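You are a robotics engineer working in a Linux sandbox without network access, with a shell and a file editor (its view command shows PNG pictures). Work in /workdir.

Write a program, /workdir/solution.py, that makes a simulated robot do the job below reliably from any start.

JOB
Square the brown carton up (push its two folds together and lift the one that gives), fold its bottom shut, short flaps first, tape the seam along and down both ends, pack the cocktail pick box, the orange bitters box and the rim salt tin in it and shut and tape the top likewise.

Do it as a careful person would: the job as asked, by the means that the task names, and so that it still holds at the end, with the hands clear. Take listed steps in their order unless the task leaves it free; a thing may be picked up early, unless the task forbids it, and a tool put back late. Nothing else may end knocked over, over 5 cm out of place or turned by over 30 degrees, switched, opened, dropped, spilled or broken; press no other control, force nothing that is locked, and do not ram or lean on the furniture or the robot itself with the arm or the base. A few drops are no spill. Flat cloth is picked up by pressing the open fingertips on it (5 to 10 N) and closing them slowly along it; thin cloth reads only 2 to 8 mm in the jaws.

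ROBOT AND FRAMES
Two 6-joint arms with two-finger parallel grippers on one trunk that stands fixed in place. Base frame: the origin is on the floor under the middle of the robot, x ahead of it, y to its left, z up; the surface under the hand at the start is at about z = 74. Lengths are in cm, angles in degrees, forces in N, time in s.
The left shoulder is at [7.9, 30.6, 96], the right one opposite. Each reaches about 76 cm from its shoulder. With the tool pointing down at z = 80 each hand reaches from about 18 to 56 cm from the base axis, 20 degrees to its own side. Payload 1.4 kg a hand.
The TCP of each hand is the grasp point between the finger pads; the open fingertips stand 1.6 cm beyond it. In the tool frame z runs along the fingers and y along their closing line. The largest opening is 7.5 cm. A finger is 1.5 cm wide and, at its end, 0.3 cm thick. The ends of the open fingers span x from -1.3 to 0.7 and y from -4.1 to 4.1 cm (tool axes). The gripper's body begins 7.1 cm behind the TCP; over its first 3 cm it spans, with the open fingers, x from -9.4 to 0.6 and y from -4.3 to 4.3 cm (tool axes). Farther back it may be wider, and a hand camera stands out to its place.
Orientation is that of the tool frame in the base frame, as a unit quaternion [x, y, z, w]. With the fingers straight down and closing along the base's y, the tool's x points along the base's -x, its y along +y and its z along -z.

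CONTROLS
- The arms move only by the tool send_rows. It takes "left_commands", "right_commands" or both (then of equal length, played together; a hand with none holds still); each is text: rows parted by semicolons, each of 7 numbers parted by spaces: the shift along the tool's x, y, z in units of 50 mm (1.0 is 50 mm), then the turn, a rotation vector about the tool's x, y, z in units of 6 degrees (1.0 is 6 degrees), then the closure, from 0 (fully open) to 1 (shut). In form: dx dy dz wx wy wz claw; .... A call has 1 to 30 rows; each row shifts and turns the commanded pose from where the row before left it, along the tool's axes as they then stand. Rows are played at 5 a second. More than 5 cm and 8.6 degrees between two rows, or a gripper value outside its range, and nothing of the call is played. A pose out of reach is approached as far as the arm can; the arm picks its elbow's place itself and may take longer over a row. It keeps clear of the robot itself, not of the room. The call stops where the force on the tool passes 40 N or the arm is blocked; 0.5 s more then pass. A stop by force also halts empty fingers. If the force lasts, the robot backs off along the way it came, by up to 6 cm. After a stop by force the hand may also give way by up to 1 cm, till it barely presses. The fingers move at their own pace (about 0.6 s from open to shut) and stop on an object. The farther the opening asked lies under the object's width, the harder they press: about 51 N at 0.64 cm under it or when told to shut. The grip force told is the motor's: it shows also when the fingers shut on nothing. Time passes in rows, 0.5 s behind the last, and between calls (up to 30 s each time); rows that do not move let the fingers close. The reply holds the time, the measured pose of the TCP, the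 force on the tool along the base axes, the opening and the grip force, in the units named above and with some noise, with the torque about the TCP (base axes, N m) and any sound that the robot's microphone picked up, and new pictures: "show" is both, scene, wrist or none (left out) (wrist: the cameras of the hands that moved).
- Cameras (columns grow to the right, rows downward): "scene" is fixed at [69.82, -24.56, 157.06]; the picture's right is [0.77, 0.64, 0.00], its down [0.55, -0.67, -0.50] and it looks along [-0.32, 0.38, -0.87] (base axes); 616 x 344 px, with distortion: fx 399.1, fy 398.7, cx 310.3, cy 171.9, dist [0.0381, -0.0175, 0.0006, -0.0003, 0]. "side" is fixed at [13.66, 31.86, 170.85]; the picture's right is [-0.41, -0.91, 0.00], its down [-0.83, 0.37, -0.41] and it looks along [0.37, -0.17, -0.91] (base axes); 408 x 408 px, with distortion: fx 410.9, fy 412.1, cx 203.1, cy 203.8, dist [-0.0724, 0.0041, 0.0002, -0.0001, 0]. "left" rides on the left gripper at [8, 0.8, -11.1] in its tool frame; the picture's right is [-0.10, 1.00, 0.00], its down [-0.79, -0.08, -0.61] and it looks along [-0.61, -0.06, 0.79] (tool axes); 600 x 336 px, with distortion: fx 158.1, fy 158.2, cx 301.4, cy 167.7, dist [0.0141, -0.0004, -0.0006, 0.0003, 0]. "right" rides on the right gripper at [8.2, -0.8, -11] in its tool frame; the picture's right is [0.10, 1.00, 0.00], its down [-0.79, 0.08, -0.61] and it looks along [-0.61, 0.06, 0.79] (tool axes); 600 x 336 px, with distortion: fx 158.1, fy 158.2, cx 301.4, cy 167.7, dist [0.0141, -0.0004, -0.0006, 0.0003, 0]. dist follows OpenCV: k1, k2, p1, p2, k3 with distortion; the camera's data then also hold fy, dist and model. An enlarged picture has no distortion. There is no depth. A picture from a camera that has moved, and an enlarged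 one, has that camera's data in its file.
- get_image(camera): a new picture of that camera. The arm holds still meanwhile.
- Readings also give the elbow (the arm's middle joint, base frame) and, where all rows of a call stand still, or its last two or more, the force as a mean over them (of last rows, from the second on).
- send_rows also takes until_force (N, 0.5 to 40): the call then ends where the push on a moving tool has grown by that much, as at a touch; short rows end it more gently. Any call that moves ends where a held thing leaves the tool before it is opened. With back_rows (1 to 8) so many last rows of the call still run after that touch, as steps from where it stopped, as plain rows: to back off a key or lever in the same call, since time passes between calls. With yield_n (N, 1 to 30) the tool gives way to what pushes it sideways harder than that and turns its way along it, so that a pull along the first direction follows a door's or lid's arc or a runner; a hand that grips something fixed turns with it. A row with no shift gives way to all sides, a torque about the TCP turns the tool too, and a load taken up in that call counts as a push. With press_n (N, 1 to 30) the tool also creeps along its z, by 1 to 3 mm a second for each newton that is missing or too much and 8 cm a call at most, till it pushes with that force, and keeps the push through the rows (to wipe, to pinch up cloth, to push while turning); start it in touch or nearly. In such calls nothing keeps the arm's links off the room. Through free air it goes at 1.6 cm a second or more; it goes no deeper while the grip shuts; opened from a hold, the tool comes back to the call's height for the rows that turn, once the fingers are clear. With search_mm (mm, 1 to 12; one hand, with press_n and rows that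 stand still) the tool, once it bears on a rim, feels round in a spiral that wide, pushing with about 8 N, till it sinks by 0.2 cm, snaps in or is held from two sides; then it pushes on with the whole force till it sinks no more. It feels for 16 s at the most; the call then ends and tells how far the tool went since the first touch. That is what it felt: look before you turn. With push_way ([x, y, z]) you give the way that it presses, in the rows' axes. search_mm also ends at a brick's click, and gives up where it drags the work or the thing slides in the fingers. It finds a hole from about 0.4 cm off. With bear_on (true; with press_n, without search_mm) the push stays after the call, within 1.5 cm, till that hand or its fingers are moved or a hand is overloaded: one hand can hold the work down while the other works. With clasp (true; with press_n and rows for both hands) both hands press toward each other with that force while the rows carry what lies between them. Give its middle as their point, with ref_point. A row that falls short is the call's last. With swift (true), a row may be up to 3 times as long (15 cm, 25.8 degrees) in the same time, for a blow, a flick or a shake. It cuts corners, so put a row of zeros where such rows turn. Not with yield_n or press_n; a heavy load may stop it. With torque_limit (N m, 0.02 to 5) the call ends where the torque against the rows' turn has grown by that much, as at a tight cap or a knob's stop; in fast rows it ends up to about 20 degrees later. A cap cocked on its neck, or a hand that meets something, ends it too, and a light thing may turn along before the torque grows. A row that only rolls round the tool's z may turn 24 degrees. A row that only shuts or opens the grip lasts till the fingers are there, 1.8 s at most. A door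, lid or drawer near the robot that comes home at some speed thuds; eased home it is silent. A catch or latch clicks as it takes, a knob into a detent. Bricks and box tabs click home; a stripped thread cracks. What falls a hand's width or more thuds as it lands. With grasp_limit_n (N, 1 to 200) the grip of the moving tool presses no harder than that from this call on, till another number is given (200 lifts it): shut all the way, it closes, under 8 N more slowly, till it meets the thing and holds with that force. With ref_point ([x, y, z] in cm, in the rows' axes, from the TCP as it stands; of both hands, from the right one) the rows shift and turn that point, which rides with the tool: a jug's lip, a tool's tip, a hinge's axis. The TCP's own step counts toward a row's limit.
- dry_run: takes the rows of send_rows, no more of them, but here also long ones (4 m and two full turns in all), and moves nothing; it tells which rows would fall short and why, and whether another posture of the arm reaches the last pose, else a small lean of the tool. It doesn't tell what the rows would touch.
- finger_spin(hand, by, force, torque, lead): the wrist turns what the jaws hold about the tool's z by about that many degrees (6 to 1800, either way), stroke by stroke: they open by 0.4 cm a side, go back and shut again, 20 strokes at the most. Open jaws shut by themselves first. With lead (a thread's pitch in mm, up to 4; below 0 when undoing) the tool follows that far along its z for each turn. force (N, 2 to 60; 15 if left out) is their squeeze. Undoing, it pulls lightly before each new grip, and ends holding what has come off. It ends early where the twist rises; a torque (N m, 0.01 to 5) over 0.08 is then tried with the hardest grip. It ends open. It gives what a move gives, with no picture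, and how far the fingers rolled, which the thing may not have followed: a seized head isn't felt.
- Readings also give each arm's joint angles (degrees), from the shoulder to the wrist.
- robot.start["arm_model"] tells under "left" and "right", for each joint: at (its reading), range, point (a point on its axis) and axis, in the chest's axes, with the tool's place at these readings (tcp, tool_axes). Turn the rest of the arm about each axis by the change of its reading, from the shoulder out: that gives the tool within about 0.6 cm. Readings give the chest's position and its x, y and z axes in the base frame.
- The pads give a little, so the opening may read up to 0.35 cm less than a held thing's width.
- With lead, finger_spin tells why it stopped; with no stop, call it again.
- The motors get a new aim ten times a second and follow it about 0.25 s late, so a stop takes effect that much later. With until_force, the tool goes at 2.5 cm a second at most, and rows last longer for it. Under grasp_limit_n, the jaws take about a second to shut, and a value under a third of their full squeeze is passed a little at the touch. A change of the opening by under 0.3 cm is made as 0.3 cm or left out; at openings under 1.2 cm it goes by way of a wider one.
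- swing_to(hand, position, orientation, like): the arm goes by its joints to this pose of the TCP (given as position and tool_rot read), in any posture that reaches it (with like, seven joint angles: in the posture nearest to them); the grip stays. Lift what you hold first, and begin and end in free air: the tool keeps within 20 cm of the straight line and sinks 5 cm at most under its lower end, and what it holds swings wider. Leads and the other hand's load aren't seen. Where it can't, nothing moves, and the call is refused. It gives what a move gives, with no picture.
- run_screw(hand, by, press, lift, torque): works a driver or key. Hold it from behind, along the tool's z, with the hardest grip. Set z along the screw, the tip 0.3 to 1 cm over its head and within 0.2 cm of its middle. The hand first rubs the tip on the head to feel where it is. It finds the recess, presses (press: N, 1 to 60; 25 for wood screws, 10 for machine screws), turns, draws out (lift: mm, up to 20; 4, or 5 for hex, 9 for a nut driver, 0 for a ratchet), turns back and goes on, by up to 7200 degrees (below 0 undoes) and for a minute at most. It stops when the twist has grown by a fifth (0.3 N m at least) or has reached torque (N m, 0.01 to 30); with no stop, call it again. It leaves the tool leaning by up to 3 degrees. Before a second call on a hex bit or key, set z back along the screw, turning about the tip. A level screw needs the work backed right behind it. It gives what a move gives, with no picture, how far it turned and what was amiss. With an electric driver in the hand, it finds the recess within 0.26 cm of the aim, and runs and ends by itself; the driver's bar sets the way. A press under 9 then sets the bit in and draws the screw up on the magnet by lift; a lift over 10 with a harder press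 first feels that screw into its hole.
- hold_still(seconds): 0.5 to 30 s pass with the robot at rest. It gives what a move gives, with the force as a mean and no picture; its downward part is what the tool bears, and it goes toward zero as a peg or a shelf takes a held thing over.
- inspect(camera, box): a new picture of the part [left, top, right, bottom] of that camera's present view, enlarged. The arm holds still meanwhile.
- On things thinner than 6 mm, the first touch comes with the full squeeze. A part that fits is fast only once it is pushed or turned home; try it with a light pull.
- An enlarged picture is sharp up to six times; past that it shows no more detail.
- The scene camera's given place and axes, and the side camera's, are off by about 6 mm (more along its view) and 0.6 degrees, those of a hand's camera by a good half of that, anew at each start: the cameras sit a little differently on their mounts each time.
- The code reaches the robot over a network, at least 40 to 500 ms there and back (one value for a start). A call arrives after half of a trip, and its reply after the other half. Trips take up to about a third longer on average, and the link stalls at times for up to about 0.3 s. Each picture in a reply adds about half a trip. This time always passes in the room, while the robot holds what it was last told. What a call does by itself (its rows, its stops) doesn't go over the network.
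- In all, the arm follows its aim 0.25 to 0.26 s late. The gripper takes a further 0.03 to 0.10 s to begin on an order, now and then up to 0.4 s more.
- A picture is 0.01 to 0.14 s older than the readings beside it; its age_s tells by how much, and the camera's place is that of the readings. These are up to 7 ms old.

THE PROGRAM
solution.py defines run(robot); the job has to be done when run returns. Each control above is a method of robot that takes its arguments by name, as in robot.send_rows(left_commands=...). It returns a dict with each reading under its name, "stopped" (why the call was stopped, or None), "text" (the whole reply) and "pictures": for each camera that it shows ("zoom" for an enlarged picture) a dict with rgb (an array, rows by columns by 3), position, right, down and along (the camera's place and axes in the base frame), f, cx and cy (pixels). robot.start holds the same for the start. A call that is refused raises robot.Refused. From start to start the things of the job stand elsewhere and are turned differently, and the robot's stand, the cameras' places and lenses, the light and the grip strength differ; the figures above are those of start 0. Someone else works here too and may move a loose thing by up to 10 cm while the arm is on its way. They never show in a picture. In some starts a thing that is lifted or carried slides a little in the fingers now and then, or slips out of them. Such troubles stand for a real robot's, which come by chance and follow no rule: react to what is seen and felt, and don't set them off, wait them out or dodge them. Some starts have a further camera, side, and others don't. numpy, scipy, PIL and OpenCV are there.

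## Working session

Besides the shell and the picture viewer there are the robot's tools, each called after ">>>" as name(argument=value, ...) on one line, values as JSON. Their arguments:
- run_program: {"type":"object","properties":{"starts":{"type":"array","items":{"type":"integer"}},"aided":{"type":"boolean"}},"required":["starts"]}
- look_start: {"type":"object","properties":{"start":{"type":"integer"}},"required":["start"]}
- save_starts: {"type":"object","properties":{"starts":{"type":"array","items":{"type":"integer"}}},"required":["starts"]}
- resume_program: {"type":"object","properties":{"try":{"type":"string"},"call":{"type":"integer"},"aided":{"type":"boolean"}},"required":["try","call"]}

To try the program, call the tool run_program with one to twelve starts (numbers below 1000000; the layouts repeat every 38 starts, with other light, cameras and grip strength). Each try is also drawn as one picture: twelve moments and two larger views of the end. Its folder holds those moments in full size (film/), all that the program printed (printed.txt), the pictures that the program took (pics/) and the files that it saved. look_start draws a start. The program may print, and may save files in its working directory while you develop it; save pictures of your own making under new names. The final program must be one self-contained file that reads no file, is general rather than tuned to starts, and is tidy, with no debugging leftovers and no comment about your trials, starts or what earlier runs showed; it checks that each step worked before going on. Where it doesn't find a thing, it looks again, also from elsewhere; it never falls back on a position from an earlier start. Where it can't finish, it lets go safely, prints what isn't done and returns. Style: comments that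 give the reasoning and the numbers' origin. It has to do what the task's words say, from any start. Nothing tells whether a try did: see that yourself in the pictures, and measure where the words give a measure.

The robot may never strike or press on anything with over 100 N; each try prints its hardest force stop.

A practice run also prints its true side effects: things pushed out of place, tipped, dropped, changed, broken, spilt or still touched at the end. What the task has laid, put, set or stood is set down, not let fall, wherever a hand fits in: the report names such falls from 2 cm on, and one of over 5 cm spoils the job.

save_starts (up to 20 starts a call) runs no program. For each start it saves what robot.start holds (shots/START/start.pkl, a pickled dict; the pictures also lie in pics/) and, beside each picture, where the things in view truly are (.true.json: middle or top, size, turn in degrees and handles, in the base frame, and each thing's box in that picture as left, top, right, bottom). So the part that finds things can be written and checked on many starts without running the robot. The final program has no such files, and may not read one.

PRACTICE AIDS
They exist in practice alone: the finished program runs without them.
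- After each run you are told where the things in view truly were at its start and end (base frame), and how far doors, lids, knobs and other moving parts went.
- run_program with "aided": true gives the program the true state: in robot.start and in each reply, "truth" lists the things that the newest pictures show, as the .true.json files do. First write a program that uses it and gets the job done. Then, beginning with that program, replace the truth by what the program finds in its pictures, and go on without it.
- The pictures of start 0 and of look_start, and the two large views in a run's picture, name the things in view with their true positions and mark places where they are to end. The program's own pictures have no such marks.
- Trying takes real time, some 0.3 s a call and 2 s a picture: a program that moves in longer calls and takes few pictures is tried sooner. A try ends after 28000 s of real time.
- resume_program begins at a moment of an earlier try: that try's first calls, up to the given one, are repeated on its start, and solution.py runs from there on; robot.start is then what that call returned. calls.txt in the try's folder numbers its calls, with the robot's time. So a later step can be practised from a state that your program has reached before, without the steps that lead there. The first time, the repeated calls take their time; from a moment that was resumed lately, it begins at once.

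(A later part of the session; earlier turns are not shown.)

```bash
cd /workdir && cat src/g_bench.py src/h_survey.py
```

```text
# ---------------------------------------------------------------- the workbench

# Drawn back over their shoulders, the arms hide little of the table.
PARKED = vec(-8, -25, 112, 62, 0, 0)
# The room that a ball likes to have: little at a fingertip, whose place is known best.
ROOM = np.concatenate([np.full((PART_OF < 4).sum(), 2.), np.clip(.3 + .1 * norm(HAND[:, :3] - TIP), 0, 1.5)])
STEPS = np.s_
ENOUGH = .2  # the least share of the room and the leeway it likes with which a move is made
FAIR = .45  # with this share, no better place for the work is looked for


def aligned_to(x, z):
    """The turn that takes a tool's x and z to these directions."""
    return pose(r=np.column_stack([x, np.cross(z, x), z]))


DOWN = aligned_to(-EX, -EZ)


def table_of(steps):
    """A list over steps of poses over options, as one table [option, step]."""
    return np.stack(np.broadcast_arrays(*steps), -3).reshape(-1, len(steps), 4, 4)


class Stroke:
    """The ways in which a hand might do its part of a step, in the frame of the thing it works on.

    tools[option, step] are the hand's poses, and for each step there is the thing's model, the
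    jaws' opening and the force that the point touch exerts. So many balls of each finger as
    touching says may meet the thing and the table. liking ranks options that all have room.
    grasps numbers the options by how the hand holds the thing.
    """

    def __init__(self, tools, scenes, widths=0., forces=(0, 0, 0), touch=TIP, touching=2, liking=0., cargo=NOTHING,
                 grasps=0):
        options, steps = tools.shape[:2]
        self.widths, self.forces = np.zeros(steps) + widths, np.zeros((steps, 3)) + forces
        self.scenes, self.touch, self.cargo = scenes, touch, cargo
        self.shy = np.ones(len(RADII) + len(cargo), bool)
        self.shy[len(RADII):] = False
        for finger in (6, 7):
            self.shy[np.flatnonzero(PART_OF == finger)[:touching]] = False
        mine = np.flatnonzero(PART_OF >= 4)
        merit = np.ones(options)
        for step in np.random.default_rng(0).permutation(steps):
            left = merit > ENOUGH
            room = gaps(at(tools[left, step], hand_balls(self.widths[step])), scenes[step]) - HAND[:, 3]
            through = room.min(1) < -.8  # more than the balls stand out from the real finger
            merit[left] = np.minimum(merit[left], (room / ROOM[mine])[:, self.shy[mine]].min(1)) * ~through
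        keep = merit > ENOUGH
        self.tools, self.merit, self.liking = tools[keep], merit[keep], (np.zeros(options) + liking)[keep]
        self.grasps = (np.zeros(options, int) + grasps)[keep]


class Plan:
    """One option of a stroke, for one arm, with the thing in the given frame (or frames, step by step)."""

    def __init__(self, hand, stroke, option, frames, merit, balls):
        self.hand, self.stroke, self.tools, self.merit = hand, stroke, stroke.tools[option], merit
        self.frames, self.grasp = np.broadcast_to(frames, self.tools.shape), stroke.grasps[option]
        self.liking, self.balls, self.radii = stroke.liking[option], balls, np.append(RADII, stroke.cargo[:, 3])


def liked(result):
    merit, plans = result
    return merit + sum(plan.liking for plan in plans)


def best_pair(plans, others):
    """The best two plans, for different hands, that can be played together, and their merit."""
    best = -1, -1, ()
    if plans and others:
        balls = np.array([other.balls for other in others], np.float32)
        merits, likings = np.array([(other.merit, other.liking) for other in others]).T
        for plan in plans:
            hopeful = np.flatnonzero(np.minimum(plan.merit, merits) + plan.liking + likings > best[0] + .02)
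            if len(hopeful):
                apart = gap_between(np.float32(plan.balls), plan.radii, balls[hopeful], others[0].radii).min(1)
                merit = np.minimum(np.minimum(plan.merit, merits[hopeful]), (apart - 1) / 2.5)
                score = np.where(merit > ENOUGH, merit + plan.liking + likings[hopeful], -1)
                if score.max() > best[0]:
                    best = score.max(), merit[score.argmax()], (plan, others[hopeful[score.argmax()]])
    return best[1:]


class Bench:
    """What stands where, and how the hands move among it."""

    def __init__(self, rig):
        self.rig, self.random = rig, np.random.default_rng(0)
        self.poses, self.models, self.walls, self.off_table = {}, dict(MODELS), [], []
        self.cargo, self.held = {hand: NOTHING for hand in HANDS}, {}
        self.folds = dict(opening=2, upper=OPEN, lower=OPEN)

    def solids(self, *left_out):
        return [part for name, t in self.poses.items() if name not in left_out for part in moved(t, self.models[name])]

    def body(self, hand):
        return Body(self.rig.arms[hand], self.rig.opening(hand), self.cargo[hand])

    def plans(self, hand, stroke, frames, things=(CARTON,), most=120):
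        """The stroke's options that the arm can follow, best first. The things are those it works with."""
        arm = self.rig.arms[hand]
        frames = np.broadcast_to(frames, stroke.tools.shape[1:])
        some = np.unique(np.linspace(0, len(frames) - 1, 6).round().astype(int))
        options = np.arange(len(stroke.tools))
        for step in some[[0, -1]]:
            options = options[arm.leeway(arm.joints(frames[step] @ stroke.tools[options, step])) > 8 * ENOUGH]
        q = arm.joints(frames @ stroke.tools[options])
        merit = np.minimum(stroke.merit[options], arm.leeway(q).min(1) / 8)
        merit[(np.abs(np.diff(q, axis=1)) > 40).any((1, 2))] = 0
        picks = np.argsort(-merit - stroke.liking[options] - .3 * self.random.random(len(q)))
        picks = picks[merit[picks] > ENOUGH][:most]
        if not len(picks):
            return []
        q, options = q[picks], options[picks]
        forces = (frames[:, :3, :3] @ stroke.forces[..., None])[..., 0]
        led = q + arm.torques(q, [(6, stroke.touch, forces)]) * (SOFTNESS + arm.flex)
        body = Body(arm, stroke.widths[some], stroke.cargo)
        balls = body.balls(q[:, some])
        room = gaps(balls, self.solids(*things) + self.walls + CEILING)
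        room[..., stroke.shy] = np.minimum(room, balls[..., 2] - TABLE)[..., stroke.shy]
        for i in {0, len(some) // 2, len(some) - 1}:
            thing = moved(frames[some[i]], stroke.scenes[some[i]])
            room[:, i, body.part < 4] = np.minimum(room[:, i, body.part < 4], gaps(balls[:, i, body.part < 4], thing))
        room = (room - body.radii) / np.append(ROOM, np.ones(len(stroke.cargo)))
        merit = np.minimum.reduce([merit[picks], (arm.leeway(led).min(1) + 3) / 8, room[..., body.part > 0].min((1, 2)),
                                   own_gap(body, balls).min(1) / 2.5])
        return [Plan(hand, stroke, options[i], frames, merit[i], balls[i])
                for i in np.argsort(-merit - stroke.liking[options]) if merit[i] > ENOUGH]

    def room(self, hand):
        """The function that tells how much room the arm has in a posture."""
        body, other = self.body(hand), self.body(OTHER[hand])
        there, solids = other.balls(self.rig.aim[OTHER[hand]]), self.solids() + self.walls + TABLE_TOP + CEILING

        def room(q):
            balls = body.balls(q)
            return np.minimum.reduce([(gaps(balls, solids) - body.radii)[..., body.part > 0].min(-1), own_gap(body, balls) + 1,
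                                      gap_between(balls, body.radii, there, other.radii)])
        return room

    def go(self, hand, goal, speed=22., wanted=3.):
        if np.abs(goal - self.rig.aim[hand]).max() < .05:
            return
        path = route(self.rig.aim[hand], goal, self.room(hand), wanted, self.random)
        if path is None:
            raise Trouble(f"the {hand} arm finds no free way")
        self.rig.move({hand: np.repeat(path[1:], 2, 0)}, speed)  # a row's pause at each bend

    def grip(self, widths, **options):
        widths = {hand: width for hand, width in widths.items() if abs(width - self.rig.width[hand]) > .01}
        if widths:
            self.rig.move({hand: [self.rig.aim[hand]] for hand in widths}, widths=widths, rest=4, **options)

    def postures(self, plan):
        return self.rig.arms[plan.hand].joints(plan.frames @ plan.tools)

    def stand_by(self, hand, plan=None):
        """Draw the arm back, out of the plan's way, with its camera toward the carton as far as may be."""
        toward = angle(*(place(self.poses[CARTON]) - MOUNT[hand])[1::-1])
        turns = np.arange(0, 130, 10) * (1 if hand == LEFT else -1)
        q = PARKED + np.outer(toward - PARKED[0] + turns, np.eye(6)[0])
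        body, room = self.body(hand), self.room(hand)(q)
        if plan:
            room = np.minimum(room, gap_between(body.balls(q)[:, None], body.radii, plan.balls, plan.radii).min(1) / 2)
        self.go(hand, q[np.minimum(room, 3.5).argmax()])

    def clear_way(self, plan):
        other = self.body(OTHER[plan.hand])
        if gap_between(plan.balls, plan.radii, other.balls(self.rig.aim[other.arm.hand]), other.radii).min() < 5:
            self.stand_by(other.arm.hand, plan)

    def ready(self, *plans):
        """Bring the hands to the beginnings of their plans, and an idle hand out of the way."""
        self.grip({plan.hand: plan.stroke.widths[0] for plan in plans if plan.stroke.widths[0] < self.rig.width[plan.hand]})
        self.clear_way(plans[0])
        for plan in plans:
            self.go(plan.hand, self.postures(plan)[0])
        self.grip({plan.hand: plan.stroke.widths[0] for plan in plans})

    def play(self, plans, part=STEPS[1:], speed=5., **options):
        """Play that part of the plans' steps."""
        forces = {plan: (plan.frames[:, :3, :3] @ plan.stroke.forces[..., None])[part, :, 0] for plan in plans}
        self.rig.move({plan.hand: self.postures(plan)[part] for plan in plans}, speed,
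                      {plan.hand: [(plan.stroke.touch, forces[plan])] for plan in plans},
                      {plan.hand: plan.stroke.widths[part] for plan in plans}, **options)


# ---------------------------------------------------------------- the survey

CAMERA = shift(8, 0, -11) @ ry(-37.5) @ rz(90)  # a hand's camera in the tool's frame


def lookouts(bench, hand, middle, count):
    """Postures, as unlike each other as may be, in which the hand's camera looks down at the middle."""
    rig = bench.rig
    q = bench.random.uniform(LOW + 12, HIGH - 12, (200000, 6))
    q[:, 0] = angle(*(middle - MOUNT[hand])[1::-1]) + q[:, 0] / 3
    eyes = rig.arms[hand].tool(q) @ CAMERA
    x, y, z = at(inv(eyes), middle).T
    # The fingers fill the lower half of the picture.
    aimed = (np.abs(x) < .7 * z) & (np.abs(y + .45 * z) < .22 * z) & (z > 23) & (z < 45)
    sights = place(eyes) - middle
    q = q[aimed & (unit(sights)[:, 2] > .65) & (gaps(middle + sights / 4, TRUNK) > 3)]
    q = q[bench.room(hand)(q) > 3.5]
    chosen = list(q[:1])
    while len(chosen) < min(count, len(q)):
        chosen.append(q[norm((q[:, None] - chosen) / q.std(0)).min(1).argmax()])
    return chosen


def tour(bench, hand, middle, count):
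    views, postures = [], lookouts(bench, hand, middle, count)
    while postures:
        bench.go(hand, postures.pop(norm(postures - bench.rig.aim[hand]).argmin()))
        views.append(bench.rig.view(hand))
    bench.go(hand, PARKED)
    return views


def aligned(view, flat):
    """The flat carton's outline in a view whose camera may be several degrees off; None if it does not show."""
    seeming, _ = find(FLAT, [view], place(flat), 8, heading(flat) + np.arange(-12, 13, 6))
    view.eye = flat @ inv(seeming) @ view.eye
    view.balls = at(flat @ inv(seeming), view.balls)
    model = moved(flat, FLAT)
    for reach in (1.5, .8, .4, .3):
        outline = Outline(view, model).match(reach)
        x = solve(lambda x: outline.misses(model, view.eye @ nudge(x)), np.zeros(6), (2, 2, 2, 4, 4, 4), reach / 2)
        view.balls = at(view.eye @ nudge(x) @ inv(view.eye), view.balls)
        view.eye = view.eye @ nudge(x)
    agreed = (np.abs(outline.misses(model)) < .2).sum()
    return outline if agreed > max(50, .65 * len(outline.part)) else None


def adjust(bench, outlines, names, scales):
    """Fit the arms' faults, the fixed cameras' seats and the named things' places to the outlines."""
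    rig, poses = bench.rig, [bench.poses[name] for name in names]
    cameras = list(HANDS) + list(rig.seats)
    x = [rig.arms[hand].faults - FAULTS for hand in HANDS] + list(rig.seats.values()) + [np.zeros(3 * len(names))]
    cuts = np.cumsum([len(part) for part in x])[:-1]
    spread = np.concatenate(2 * [FAULT_SPREADS] + len(rig.seats) * [(.6, .6, 1, .6, .6, .6)] + len(names) * [(3, 3, 10)])

    @functools.cache
    def model(slides):
        return [part for name, t, slide in zip(names, poses, np.reshape(slides, (-1, 3)))
                for part in moved(slid(t, slide), bench.models[name])]

    @functools.cache
    def seen_by(camera, faults, slides):
        mine = [outline for outline in outlines if outline.view.camera == camera]
        if not mine:
            return []
        told = np.array([outline.view.told for outline in mine])
        if camera in HANDS:
            read = np.array([outline.view.stance[camera][0] for outline in mine])
            eyes = hand_eye(Arm(camera, FAULTS + faults), read, told)
        else:
            eyes = told @ nudge(faults)
        return np.concatenate([outline.misses(model(slides), eye) for outline, eye in zip(mine, eyes)])

    def misses(x):
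        *faults, slides = map(tuple, np.split(x, cuts))
        return np.concatenate([seen_by(camera, mine, slides) for camera, mine in zip(cameras, faults)])

    x = np.concatenate(x)
    for scale in scales:
        x = solve(misses, x, spread, scale, noise=.7)  # neighbouring points err alike, so each counts for little
    left, right, *seats, slides = np.split(x, cuts)
    rig.recalibrate({LEFT: FAULTS + left, RIGHT: FAULTS + right}, dict(zip(rig.seats, seats)))
    bench.poses.update({name: slid(t, slide) for name, t, slide in zip(names, poses, slides.reshape(-1, 3))})


def refine(bench, views, reaches):
    names = [name for name in bench.poses if name != LEAFLET]
    for reach in reaches:
        model, others = bench.solids(LEAFLET), bench.solids(*names)
        outlines = [Outline(view.settle(bench.rig.arms, bench.rig.seats), model, others).match(reach) for view in views]
        adjust(bench, outlines, names, [reach / 2])
    for view in views:
        view.settle(bench.rig.arms, bench.rig.seats)


def edge_points(model):
    return np.concatenate([at(t, shape.points) for shape, t in model if shape.colour])


def top_view(views, points):
    """The median colour that the views show at the points (0 where none does), and how many do."""
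    seen = np.array([view.shows(points) for view in views])
    colours = np.sort([view.read(view.rgb, view.project(points)) for view in views] * seen[..., None], 0)
    count = seen.sum(0)
    return np.take_along_axis(colours, -1 - count[None, ..., None] // 2, 0)[0] + 5, count


def find_room(bench, views, free):
    """Find the two walls of the table's corner and the leaflet. Returns the direction toward the back wall."""
    points = ground((40, 0), 85, TABLE)
    top, count = top_view(views, points)
    near = gaps(points, bench.solids())
    grey = np.median(top[(near > 1.5) & (near < 5) & (count > 2)], 0)
    shades = np.where(count[..., None] > 1, top / grey, np.nan)
    paint = (shades[..., 2] / shades[..., 1]).clip(1.08, 1.25)
    rise = np.nan_to_num(np.stack(np.gradient(paint), -1))

    def wall(direction):
        """The line, beyond what is known to be free, at which the table gives way to blue paint."""
        way = vec(cos(direction), sin(direction), 0)
        nearest = int((free @ way).max())
        sums = np.bincount(np.maximum(np.int32(points @ way + .5) - nearest, 0).ravel(), (rise @ way[:2]).ravel(), 2)[1:]
        return sums.max(), nearest + 1 + sums.argmax()

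    lines, ahead = [wall(direction) for direction in range(360)], int(heading(bench.poses[CARTON]))
    back = max(range(ahead - 55, ahead + 56), key=lambda direction: lines[direction][0] + lines[direction + 90][0])
    bench.walls = [beyond(direction, lines[direction][1]) for direction in (back, back + 90)]

    # The leaflet's foot is a white bar, 44 cm long, with grey table before it and at both its ends.
    white = np.nan_to_num(shades.min(-1) - 1).clip(0, .6)
    possible = (gaps(points, bench.walls) > 10) & (at(rz(-back), points - place(bench.poses[CARTON]))[..., 0] > 10)
    best = []
    for turn in range(back - 50, back + 51, 2):
        x, y, _ = at(rz(-turn), ground((0, 0), 28, 0)).transpose(2, 0, 1)
        bar = (np.abs(x - 1.5) < 1.5) & (np.abs(y) < 22)
        rim = (np.abs(x + 1) < 2.5) & (np.abs(y) < 27) & ((x < -.5) | (np.abs(y) > 23))
        scores = possible * cv2.filter2D(white, -1, bar / bar.sum() - rim / rim.sum())
        best.append((scores.max(), turn, points.reshape(-1, 3)[scores.argmax()]))
    _, turn, foot = max(best)
    bench.poses[LEAFLET] = pose(foot) @ rz(turn) @ shift(-1, 0, 0)  # its lowest strip lies in shadow
    return back


def find_things(bench, views):
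    """Add those of the gun, the goods and their boards that show in the views.

    Returns the likeliest places of those that do not show well enough.
    """
    middle, missing = at(bench.poses[CARTON], FLAT_MIDDLE), {}
    for name in (PICKS, SALT, BITTERS, TAPE_GUN):
        if name not in bench.poses:
            t, share = find(MODELS[name], views, middle + (BOARD + RESTS[name]) * EZ, 62, TURNS[name], bench.solids())
            note(name, share)
            if share > .3:
                bench.poses[name] = t
            else:
                missing[name] = place(t)
    for name, load in ((GUN_BOARD, TAPE_GUN), (GIFT_BOARD, PICKS)):
        if not missing:
            near = vec(*place(bench.poses[load])[:2], TABLE + BOARD / 2)
            bench.poses[name], _ = find(MODELS[name], views, near, 12, range(0, 180, 8), bench.solids())
    return missing


def survey(bench):
    """Find everything, and learn from the pictures how far the arms are from where they are read."""
    rig = bench.rig
    free = [bench.body(hand).balls(q) for hand in HANDS for q in (rig.aim[hand], PARKED)]
    rig.move({hand: [PARKED] for hand in HANDS}, 22)
    views = [rig.view(camera) for camera in rig.seats]
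    flat, share = find(FLAT, views[:1], vec(35, 0, TABLE), 45, range(-80, 81, 8))
    bench.poses[CARTON], bench.models[CARTON] = flat, FLAT
    # Until the room is known, the arms stay high over ground that is known to be free.
    free = np.concatenate(free + [edge_points(moved(flat, FLAT)), list(itertools.product((-6, 14), (-41, 41), [0]))])
    bench.walls = [beyond(a, (free @ (cos(a), sin(a), 0)).max() + 7) for a in range(0, 360, 20)]
    bench.walls += moved(shift(0, 0, 7), TABLE_TOP)
    middle = at(flat, FLAT_MIDDLE)
    views += [view for hand in HANDS for view in tour(bench, hand, middle, 10)]
    outlines = [outline for outline in (aligned(view, flat) for view in views) if outline]
    for hand in 2 * HANDS:
        if sum(outline.view.camera == hand for outline in outlines) < 5:
            views += (more := tour(bench, hand, middle, 6))
            outlines += [outline for outline in (aligned(view, flat) for view in more) if outline]
    if min(sum(outline.view.camera == hand for outline in outlines) for hand in HANDS) < 3:
        raise Trouble("the flat carton is not found")
    adjust(bench, outlines, [CARTON], (3, 1, .3))
    refine(bench, views, (1.5, 1, .4))

    back = find_room(bench, views, free)
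    room, front = rz(back), at(rz(-back), edge_points(bench.solids()))[:, 0].min()
    # In the side wall, from 30 cm before the table, is a door, which needs 17 cm of room.
    side_wall = at(inv(room) @ bench.walls[1][1], -50 * EX)[1]
    walls = bench.walls + [(Shape((50, 17, 100)), room @ shift(front - 32 - 50, side_wall, 100))]
    bench.walls = walls + moved(shift(0, 0, 10), TABLE_TOP)
    missing = {}
    for aside, deeper in ((33, 3), (45, 10), (25, 20)):
        count = len(views)
        for target in [middle + at(room, (deeper, side * aside, 0)) for side in (1, -1)] + list(missing.values()):
            views += tour(bench, LEFT if at(inv(room), target - middle)[1] > 0 else RIGHT, target, 3)
        missing = find_things(bench, views[:22:3] + views[count:])
        if not missing:
            break
    else:
        raise Trouble("not found: " + ", ".join(missing))
    refine(bench, views, (.8, .4, .3))
    # The table reaches at least as far as what lies on it. Past the job's things, others may lie.
    lying = at(inv(room), edge_points(bench.solids(TAPE_GUN)))
    bench.off_table = [beyond(back + 180, -lying[:, 0].min())]
    bench.walls = walls + [(Shape((200, 50, 6)), room @ shift(0, lying[:, 1].min() - 62, TABLE + 6))]
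    set_carton(bench, bench.poses[CARTON] @ LYING)
```

```bash
cd /workdir && cat src/i_carton.py src/j_square.py src/k_fold.py
```

```text
# ---------------------------------------------------------------- keeping track of the carton

def set_carton(bench, frame=None, **folds):
    """Note where the carton is and how it is folded (the arguments of carton_model)."""
    bench.folds.update(folds)
    bench.models[CARTON] = carton_model(**bench.folds)
    if frame is not None:
        bench.poses[CARTON] = frame


def pictures(bench):
    return [bench.rig.view(camera) for camera in (*bench.rig.seats, *HANDS)]


def look(bench, flaps=(), skew=1., alternatives=()):
    """Find the carton anew, with the angles of these upper flaps; skew is the doubt about its squareness.

    The alternatives are other ways in which it may be folded.
    """
    views, others = pictures(bench), bench.solids(CARTON)
    spread = [2, 2, 8, skew] + [10 if i in flaps else .01 for i in range(4)]

    def fitted(frame, opening, upper, lower):
        x, share, count = fit(lambda x: moved(slid(frame, x), carton_model(opening + x[3], upper + x[4:], lower)),
                              spread, views, others)
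        return share * (count > 40), slid(frame, x), dict(opening=opening + x[3], upper=upper + x[4:], lower=lower)

    frame = bench.poses[CARTON]
    results = [fitted(frame, **{**bench.folds, **change}) for change in ({}, *alternatives)]
    if max(map(first, results)) < .6:
        level = pose(r=frame[:3, :3])
        results += [fitted(guess @ level, **bench.folds) for guess in
                    guesses(moved(level, bench.models[CARTON]), views, place(frame), 14, range(-40, 41, 8), others)]
    share, frame, folds = max(results, key=first)
    note('look', share, len(results), (place(frame) - place(bench.poses[CARTON]))[:2], folds['opening'], folds['upper'][list(flaps)], cerr(frame, folds['opening']))
    if share < .35:
        raise Trouble("the carton does not look as it should")
    set_carton(bench, frame, **folds)
    return views


def lowest(frames, points):
    return at(frames, points)[..., 2].min(-1)


def spots(bench, frame, turns):
    """Places where the carton, level as in this frame and turned by the turns, stands free; the nearest first."""
    x, y, turn = choices(range(20, 63, 3), range(-45, 46, 3), turns)
    frames = shift(x, y, frame[2, 3]) @ rz(turn) @ pose(r=frame[:3, :3])
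    frames = frames[np.argsort(norm(place(frames) - place(frame)) + np.abs(wrap(turn)) / 8)]
    frames = frames[gaps(at(frames, edge_points(bench.models[CARTON][:4])[::4]), bench.off_table).min(1) > 0]
    return frames[carton_room(bench, frames) > 2]


def carton_room(bench, frames):
    return gaps(at(frames, edge_points(bench.models[CARTON])[::5]), bench.solids(CARTON) + bench.walls + TRUNK).min(-1)


def best_of(candidates, judges, good=.85):
    """The candidate whose worst merit is highest, or the first that is good, and that merit."""
    best, judges = (None, ENOUGH), list(judges)
    for candidate in candidates:
        worst = 1
        for judge in judges:
            worst = min(worst, judge(candidate))
            if worst <= best[1]:
                judges.insert(0, judges.pop(judges.index(judge)))  # it is likely to turn down the next one too
                break
        else:
            best = candidate, worst
            if worst >= good:
                break
    return best


def best_plan(bench, stroke, frames, hands=HANDS, **options):
    """The merit of the best plan for either hand, and that plan, in a tuple."""
    plans = [plan for hand in hands for plan in bench.plans(hand, stroke, frames, **options)[:1]]
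    best = max(plans, key=lambda plan: plan.merit + plan.liking, default=None)
    return (best.merit, (best,)) if best else (-1, ())


def both_plans(bench, strokes, frames, most=60):
    """The merit of the best plans for the left and the right hand's stroke, and those plans."""
    right = bench.plans(RIGHT, strokes[1], frames, most=most)
    return best_pair(right and bench.plans(LEFT, strokes[0], frames, most=most), right)


def begin(bench, planner, what, **doubts):
    """Bring the hands to the carton, and see that it has stayed put meanwhile. Returns their plans."""
    for _ in range(4):
        frame = bench.poses[CARTON]
        merit, plans = planner(frame)
        if not plans:
            raise Trouble(f"the hands cannot get at the carton to {what}")
        note(what, merit, [plan.hand for plan in plans])
        bench.ready(*plans)
        look(bench, **doubts)
        change = bench.poses[CARTON] @ inv(frame)
        if max(norm(place(change @ t) - place(t)) for _, t in moved(frame, bench.models[CARTON])) < 1.2:
            for plan in plans:
                plan.frames = change @ plan.frames
            return plans
    raise Trouble("the carton does not stay put")


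# ---------------------------------------------------------------- carrying the carton

def tips_at(x, y, z, turn):
    """The tool, turned so, with the fingertips at that point."""
    return shift(x, y, z) @ turn @ pose(-TIP)


def pinch(bench, wall):
    """Shut fingertips press the middle of a wall with 6 N, their whole edge on it, so that it cannot swivel."""
    around, tilt, flip = choices(range(0, 360, 15), (38, 50, 65, 80), (0, 180))
    turn = rx(around) @ ry(-tilt) @ rz(90 + flip) @ DOWN
    off, frame = np.array([2.5] + 10 * [.35] + [2.5]), wall_frame(wall, bench.folds["opening"])
    return Stroke(table_of([frame @ tips_at(-gap, 0, 0, turn) for gap in off]), len(off) * [bench.models[CARTON]],
                  forces=np.outer(6 * (off < 1), frame[:3, 0]))


def carrier(bench):
    """The planner for carrying the carton, as it is now folded, between both hands from one frame to another."""
    pinches, points = [pinch(bench, wall) for wall in range(4)], edge_points(bench.models[CARTON])

    def plan(start, goal):
        way = np.concatenate([[start], between(start, goal, 7)])
        for height in (2, 8):
            lifted = shift(0, 0, TABLE + height - lowest(way, points)) @ way
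            if carton_room(bench, lifted).min() > min(1.5, carton_room(bench, start) - .1):
                frames = np.concatenate([[start, start], lifted, [shift(0, 0, -.15) @ goal] * 2])
                # Only walls that stand upright all the way can be held.
                upright = [wall for wall in range(4) if np.abs((way @ wall_frame(wall))[:, 2, 0]).max() < .4]
                return max([both_plans(bench, (pinches[wall], pinches[wall - 2]), frames) for wall in upright],
                           key=first, default=(-1, ()))
        return -1, ()
    return plan


def carry(bench, goal):
    plan = carrier(bench)
    plans = begin(bench, lambda frame: plan(frame, goal), "carry it")
    bench.play(plans, STEPS[:2], speed=4)
    bench.play(plans, STEPS[2:-2], speed=8)
    bench.play(plans, STEPS[-2:-1], speed=4)
    set_carton(bench, shift(0, 0, .15) @ plans[0].frames[-1])
    bench.play(plans, STEPS[-1:], speed=4)
    look(bench)


def position(bench, *planners):
    """Unless the first planner's step can be done here, carry the carton to where it and, if possible, the next can."""
    judges = [lambda frame, planner=planner: planner(frame)[0] for planner in planners]
    for _ in range(3):
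        frame, carrying = bench.poses[CARTON], carrier(bench)
        if (merit := judges[0](frame)) > FAIR:
            return
        places = spots(bench, frame, range(-90, 91, 15))
        for count in range(len(judges), 0, -1):
            goal, better = best_of(places, judges[:count] + [lambda goal: carrying(frame, goal)[0]], .65)
            if better > FAIR:
                break
        note('position', merit, count, better, len(places), goal is not None and (place(goal)[:2], round(heading(goal)), round(heading(frame))))
        if goal is None or better < merit + .1:
            return
        carry(bench, goal)


# ---------------------------------------------------------------- squaring up
# These strokes are laid out on the table under the carton's lower long wall, with y along the
# flat carton. Its left fold lies on the table; the right one stands 0.6 cm off it, and gives.

RIGHT_CREASE = vec(0, -10.5, THICK)
RELEASE = 5  # the number of steps in which a squeeze lets go


def in_the_folds(opening, clear=0):
    """Where the tips sit, as (y, z). Past square, the carton rocks up on its right crease."""
    left = RIGHT_CREASE + at(rx(max(opening - 90, 0)), 21 * EY) + (0, .4 + clear, .1 + clear)
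    right = RIGHT_CREASE + at(rx(-min(opening, 90)), -15 * EY) + (0, -.2 - clear, -.1 + clear / 2)
    return left[1:], right[1:]


@functools.cache
def squeeze(hand, start):
    """Push on the folds with 15 N, lift the right one, and follow the folds as they near each other.

    The creases spring back by a third, so the carton is pressed past square, to their stop at 135 degrees.
    """
    if start < 8:
        steps = [(2, 0, (11.8, 3), (-26.9, 3)), (2, 0, (11.4, .4), (-26.7, .7)), (2, 0, (11.2, 0), (-26, .7)),
                 (2, 6, (11.2, 0), (-25.3, .7)), (2, 15, (11.2, 0), (-25.3, .7)), (12, 15, (11.2, 0), (-25.3, 3.7))]
    else:
        steps = [(start, 0, *in_the_folds(start, 2.5)), (start, 0, *in_the_folds(start))]
    steps += [(opening, max(3, 10 - opening / 9), *in_the_folds(opening))
              for opening in (20, 35, 50, 70, 90, 105, 120, 135) if opening > start]
    steps += [(135, 12, *in_the_folds(135))] + [(opening, 0, *in_the_folds(opening)) for opening in (135, 120, 105, 90)]
    steps.append((90, 0, *in_the_folds(85, 3)))
    side = 1 if hand == LEFT else -1
    yaw, pitch, tilt, flip = choices((-20, 0, 20), range(-45, 46, 15), (33, 42), (0, 180))
    tools, scenes, forces = [], [], []
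    for opening, force, *tips in steps:
        mine, other = np.array(tips)[::side]
        lean = tilt + (hand == LEFT) * min(opening, 90) / 12
        tools.append(inv(LYING) @ tips_at(0, *mine, rz(yaw) @ ry(pitch) @ rx(-side * lean) @ rz(flip) @ DOWN))
        rocked = pose(RIGHT_CREASE) @ rx(max(opening - 90, 0)) @ pose(-RIGHT_CREASE)
        scenes.append(moved(inv(LYING) @ rocked @ LYING, carton_model(opening)))
        forces.append(force * unit(vec(0, *(other - mine))) @ LYING[:3, :3])
    return Stroke(table_of(tools), scenes, forces=forces, touching=4,
                  liking=-np.abs(yaw) / 150 - np.abs(pitch) / 150 - (tilt - 33) / 100)


@functools.cache
def drag():
    """Both open fingertips press on the flat carton, and take it along."""
    x, y, yaw, pitch = choices((0, 4, 8), (-12, -7.5, -3, 2), range(0, 360, 20), (-15, 0, 20, 40))
    heights = np.array([3.5] + 8 * [1.1] + [3.5])
    return Stroke(table_of([inv(LYING) @ tips_at(x, y, z, rz(yaw) @ ry(-pitch) @ DOWN) for z in heights]),
                  len(heights) * [carton_model(2)], 7., np.outer(-8 * (heights < 2), LYING[2, :3]),
                  liking=-np.hypot(x, y + 7.5) / 50 - np.abs(pitch) / 200)


def squeezing(bench, frame):
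    merit, plans = both_plans(bench, [squeeze(hand, round(bench.folds["opening"])) for hand in HANDS], frame)
    room = gaps(at(frame, edge_points(carton_model(45) + carton_model())), bench.solids(CARTON) + TRUNK).min()
    return min(merit + sum(plan.liking for plan in plans), room / 1.5), plans


def dragging(bench, start, goal):
    way = between(start, goal, 7)
    if carton_room(bench, way).min() < min(1, carton_room(bench, start) - .1):
        return -1, ()
    return best_plan(bench, drag(), np.concatenate([[start, start], way, [goal]]), most=40)


def slide_clear(bench):
    """Slide the flat carton to where both hands can get at its folds, if they cannot here."""
    for _ in range(3):
        frame = bench.poses[CARTON]
        merit = squeezing(bench, frame)[0]
        if merit > .5:
            return
        goal, better = best_of(spots(bench, frame, range(-60, 61, 10)),
                               [lambda goal: squeezing(bench, goal)[0], lambda goal: dragging(bench, frame, goal)[0]])
        note('slide', merit, better, place(frame), goal is not None and place(goal))
        if goal is None or better < merit + .15:
            return
        plans = begin(bench, lambda start: dragging(bench, start, goal), "slide it")
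        bench.play(plans, STEPS[:2], speed=4)
        bench.play(plans, STEPS[2:])
        set_carton(bench, plans[0].frames[-1])
        look(bench)


def square_up(bench):
    seconds = 2
    for height in (0, .3, -.2, .1, .2, -.1, 0, 0):  # the right fold is only 0.7 cm thick, and may be missed
        if bench.folds["opening"] < 8:
            slide_clear(bench)
        plans = begin(bench, lambda frame: squeezing(bench, frame), "square it up")
        plans[1].frames = shift(0, 0, height) @ plans[1].frames
        bench.play(plans, STEPS[:-RELEASE], speed=4.5)
        bench.rig.robot.hold_still(seconds=seconds)  # the creases set with time
        note(ctruth())
        bench.play(plans, STEPS[-RELEASE:], speed=7)
        set_carton(bench, opening=85)
        look(bench, skew=10, alternatives=[dict(opening=opening) for opening in (2, 20, 40, 55, 70, 100)])
        if bench.folds["opening"] > 88:
            return
        seconds = min(seconds + 90 - bench.folds["opening"], 30) if bench.folds["opening"] > 70 else seconds
    if bench.folds["opening"] < 80:
        raise Trouble("the carton does not stay square")


# ---------------------------------------------------------------- folding
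# These strokes are laid out at a flap's hinge, with x pointing into the carton and z up.

# The shut fingers are a pyramid. These are its edges, from the tip.
RIDGES = np.array([(x, y, -3.9) for x in (0, -4.4) for y in (-1.4, 1.4)])
CREASE = (35, 22, 35, 22)  # N cm that hold a flap shut
OVERLAP = 2.2  # how far from a flap's edge it is touched
LETTING_GO = 3  # the number of steps in which a fold ends


def hinge_frame(flap):
    return wall_frame(flap) @ shift(0, 0, HINGE[flap])


def folded(folds, flap, fold):
    return [fold if i == flap else other for i, other in enumerate(folds)]


def springs_to(depth):
    """Where a flap comes to rest after it has been held at that angle for some seconds."""
    return .55 * depth + 3


def any_way(tilts):
    """Turns of the tool, with its axis so far from straight down."""
    toward, tilt, roll = choices(range(0, 360, 30), tilts, range(0, 360, 30))
    return rz(toward) @ ry(tilt) @ rz(roll) @ DOWN


def leaning(turn):
    """How far the fingers' foremost ridge leans toward +x."""
    ridges = at(turn, RIDGES)
    return angle(ridges[..., 0], ridges[..., 2]).max(-1)


def folding(flap, upper, lower, depth):
    """The strokes that fold a flap down to depth degrees: one for the flap, one that backs the opposite wall.

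    Far past level, the jaws straddle the wall and nip the flap against it.
    """
    start, rest, straddle = upper[flap], springs_to(depth), depth > 135
    folds = [start, *np.linspace(start, depth, int((depth - start) / 13) + 2), max(rest, 80), rest, rest]
    if straddle:
        lean, last, pitch, flip, y = choices((-25, 0, 25, 45), (-8, 0, 8), range(-48, 49, 12), (90, 270), (-4.5, -2, 0, 2, 4.5))
        upright = rx(pitch) @ rz(flip) @ DOWN
    else:
        upright = any_way((8, 22, 36, 50, 65))
        way, lean, y = choices(range(len(upright)), (-25, 0, 25), (-3, 0, 3))
        upright, last = upright[way.astype(int)], 0
    tools, widths, forces = [], [], []
    for step, fold in enumerate(folds):
        pushing, off = 0 < step < len(folds) - LETTING_GO, 2.2 * (step in (0, len(folds) - 1))
        share = np.interp(fold, (20, 80), (0, 1)) if step < len(folds) - LETTING_GO else 1
        turn = ry(share * last + (1 - share) * lean) @ upright
        # A ridge that leans over the flap meets its edge before the tip meets its face.
        slope = 90 - np.clip(leaning(turn), fold, max(fold, 80))
        x, _, z = at(ry(fold), (-.3, 0, FLAP)) + at(ry(max(fold, 30)), -off * EX)
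        widths.append(straddle * np.interp(fold, (100, 130, 165), (6.6, 4.4, 1.3)))
        overlap = np.interp(fold, (100, 155), (OVERLAP, 4))
        x, z = x - overlap * cos(slope), z - overlap * sin(slope)
        inner = np.sign(turn[:, 0, 1]) * widths[-1] / 2
        tools.append(hinge_frame(flap) @ tips_at(x, y, z, turn) @ shift(0, -inner, 0))
        forces.append(pushing * CREASE[flap] * min(.2 + (fold - start) / 70, 1) / (FLAP - overlap) * at(ry(fold), EX))
    scenes = [carton_model(90, folded(upper, flap, fold), lower) for fold in folds]
    push = Stroke(table_of(tools), scenes, widths, forces @ hinge_frame(flap)[:3, :3].T, touching=6,
                  liking=-np.abs(y) / 30 - np.abs(last) / 80 - np.abs(lean) / 400)
    turn, offs = any_way((10, 30, 50, 70)), [2.5] + (len(folds) - 2) * [.6] + [2.5]
    turn = turn[leaning(turn) < 36]
    hook = np.tan(np.radians(np.maximum(leaning(turn), 0)))
    back = Stroke(table_of([hinge_frame(flap - 2) @ tips_at(-off - 2 * hook, 0, -2, turn) for off in offs]), scenes, touching=6, liking=-hook / 3,
                  forces=np.outer(np.maximum(np.array(forces)[:, 0], 0), hinge_frame(flap - 2)[:3, 0]))
    return push, back


def either_way(bench, strokes, frame):
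    """The merit of the best plans for two strokes, whichever hand takes which, and those plans."""
    return max([both_plans(bench, strokes[::way], frame) for way in (1, -1)], key=liked)
```

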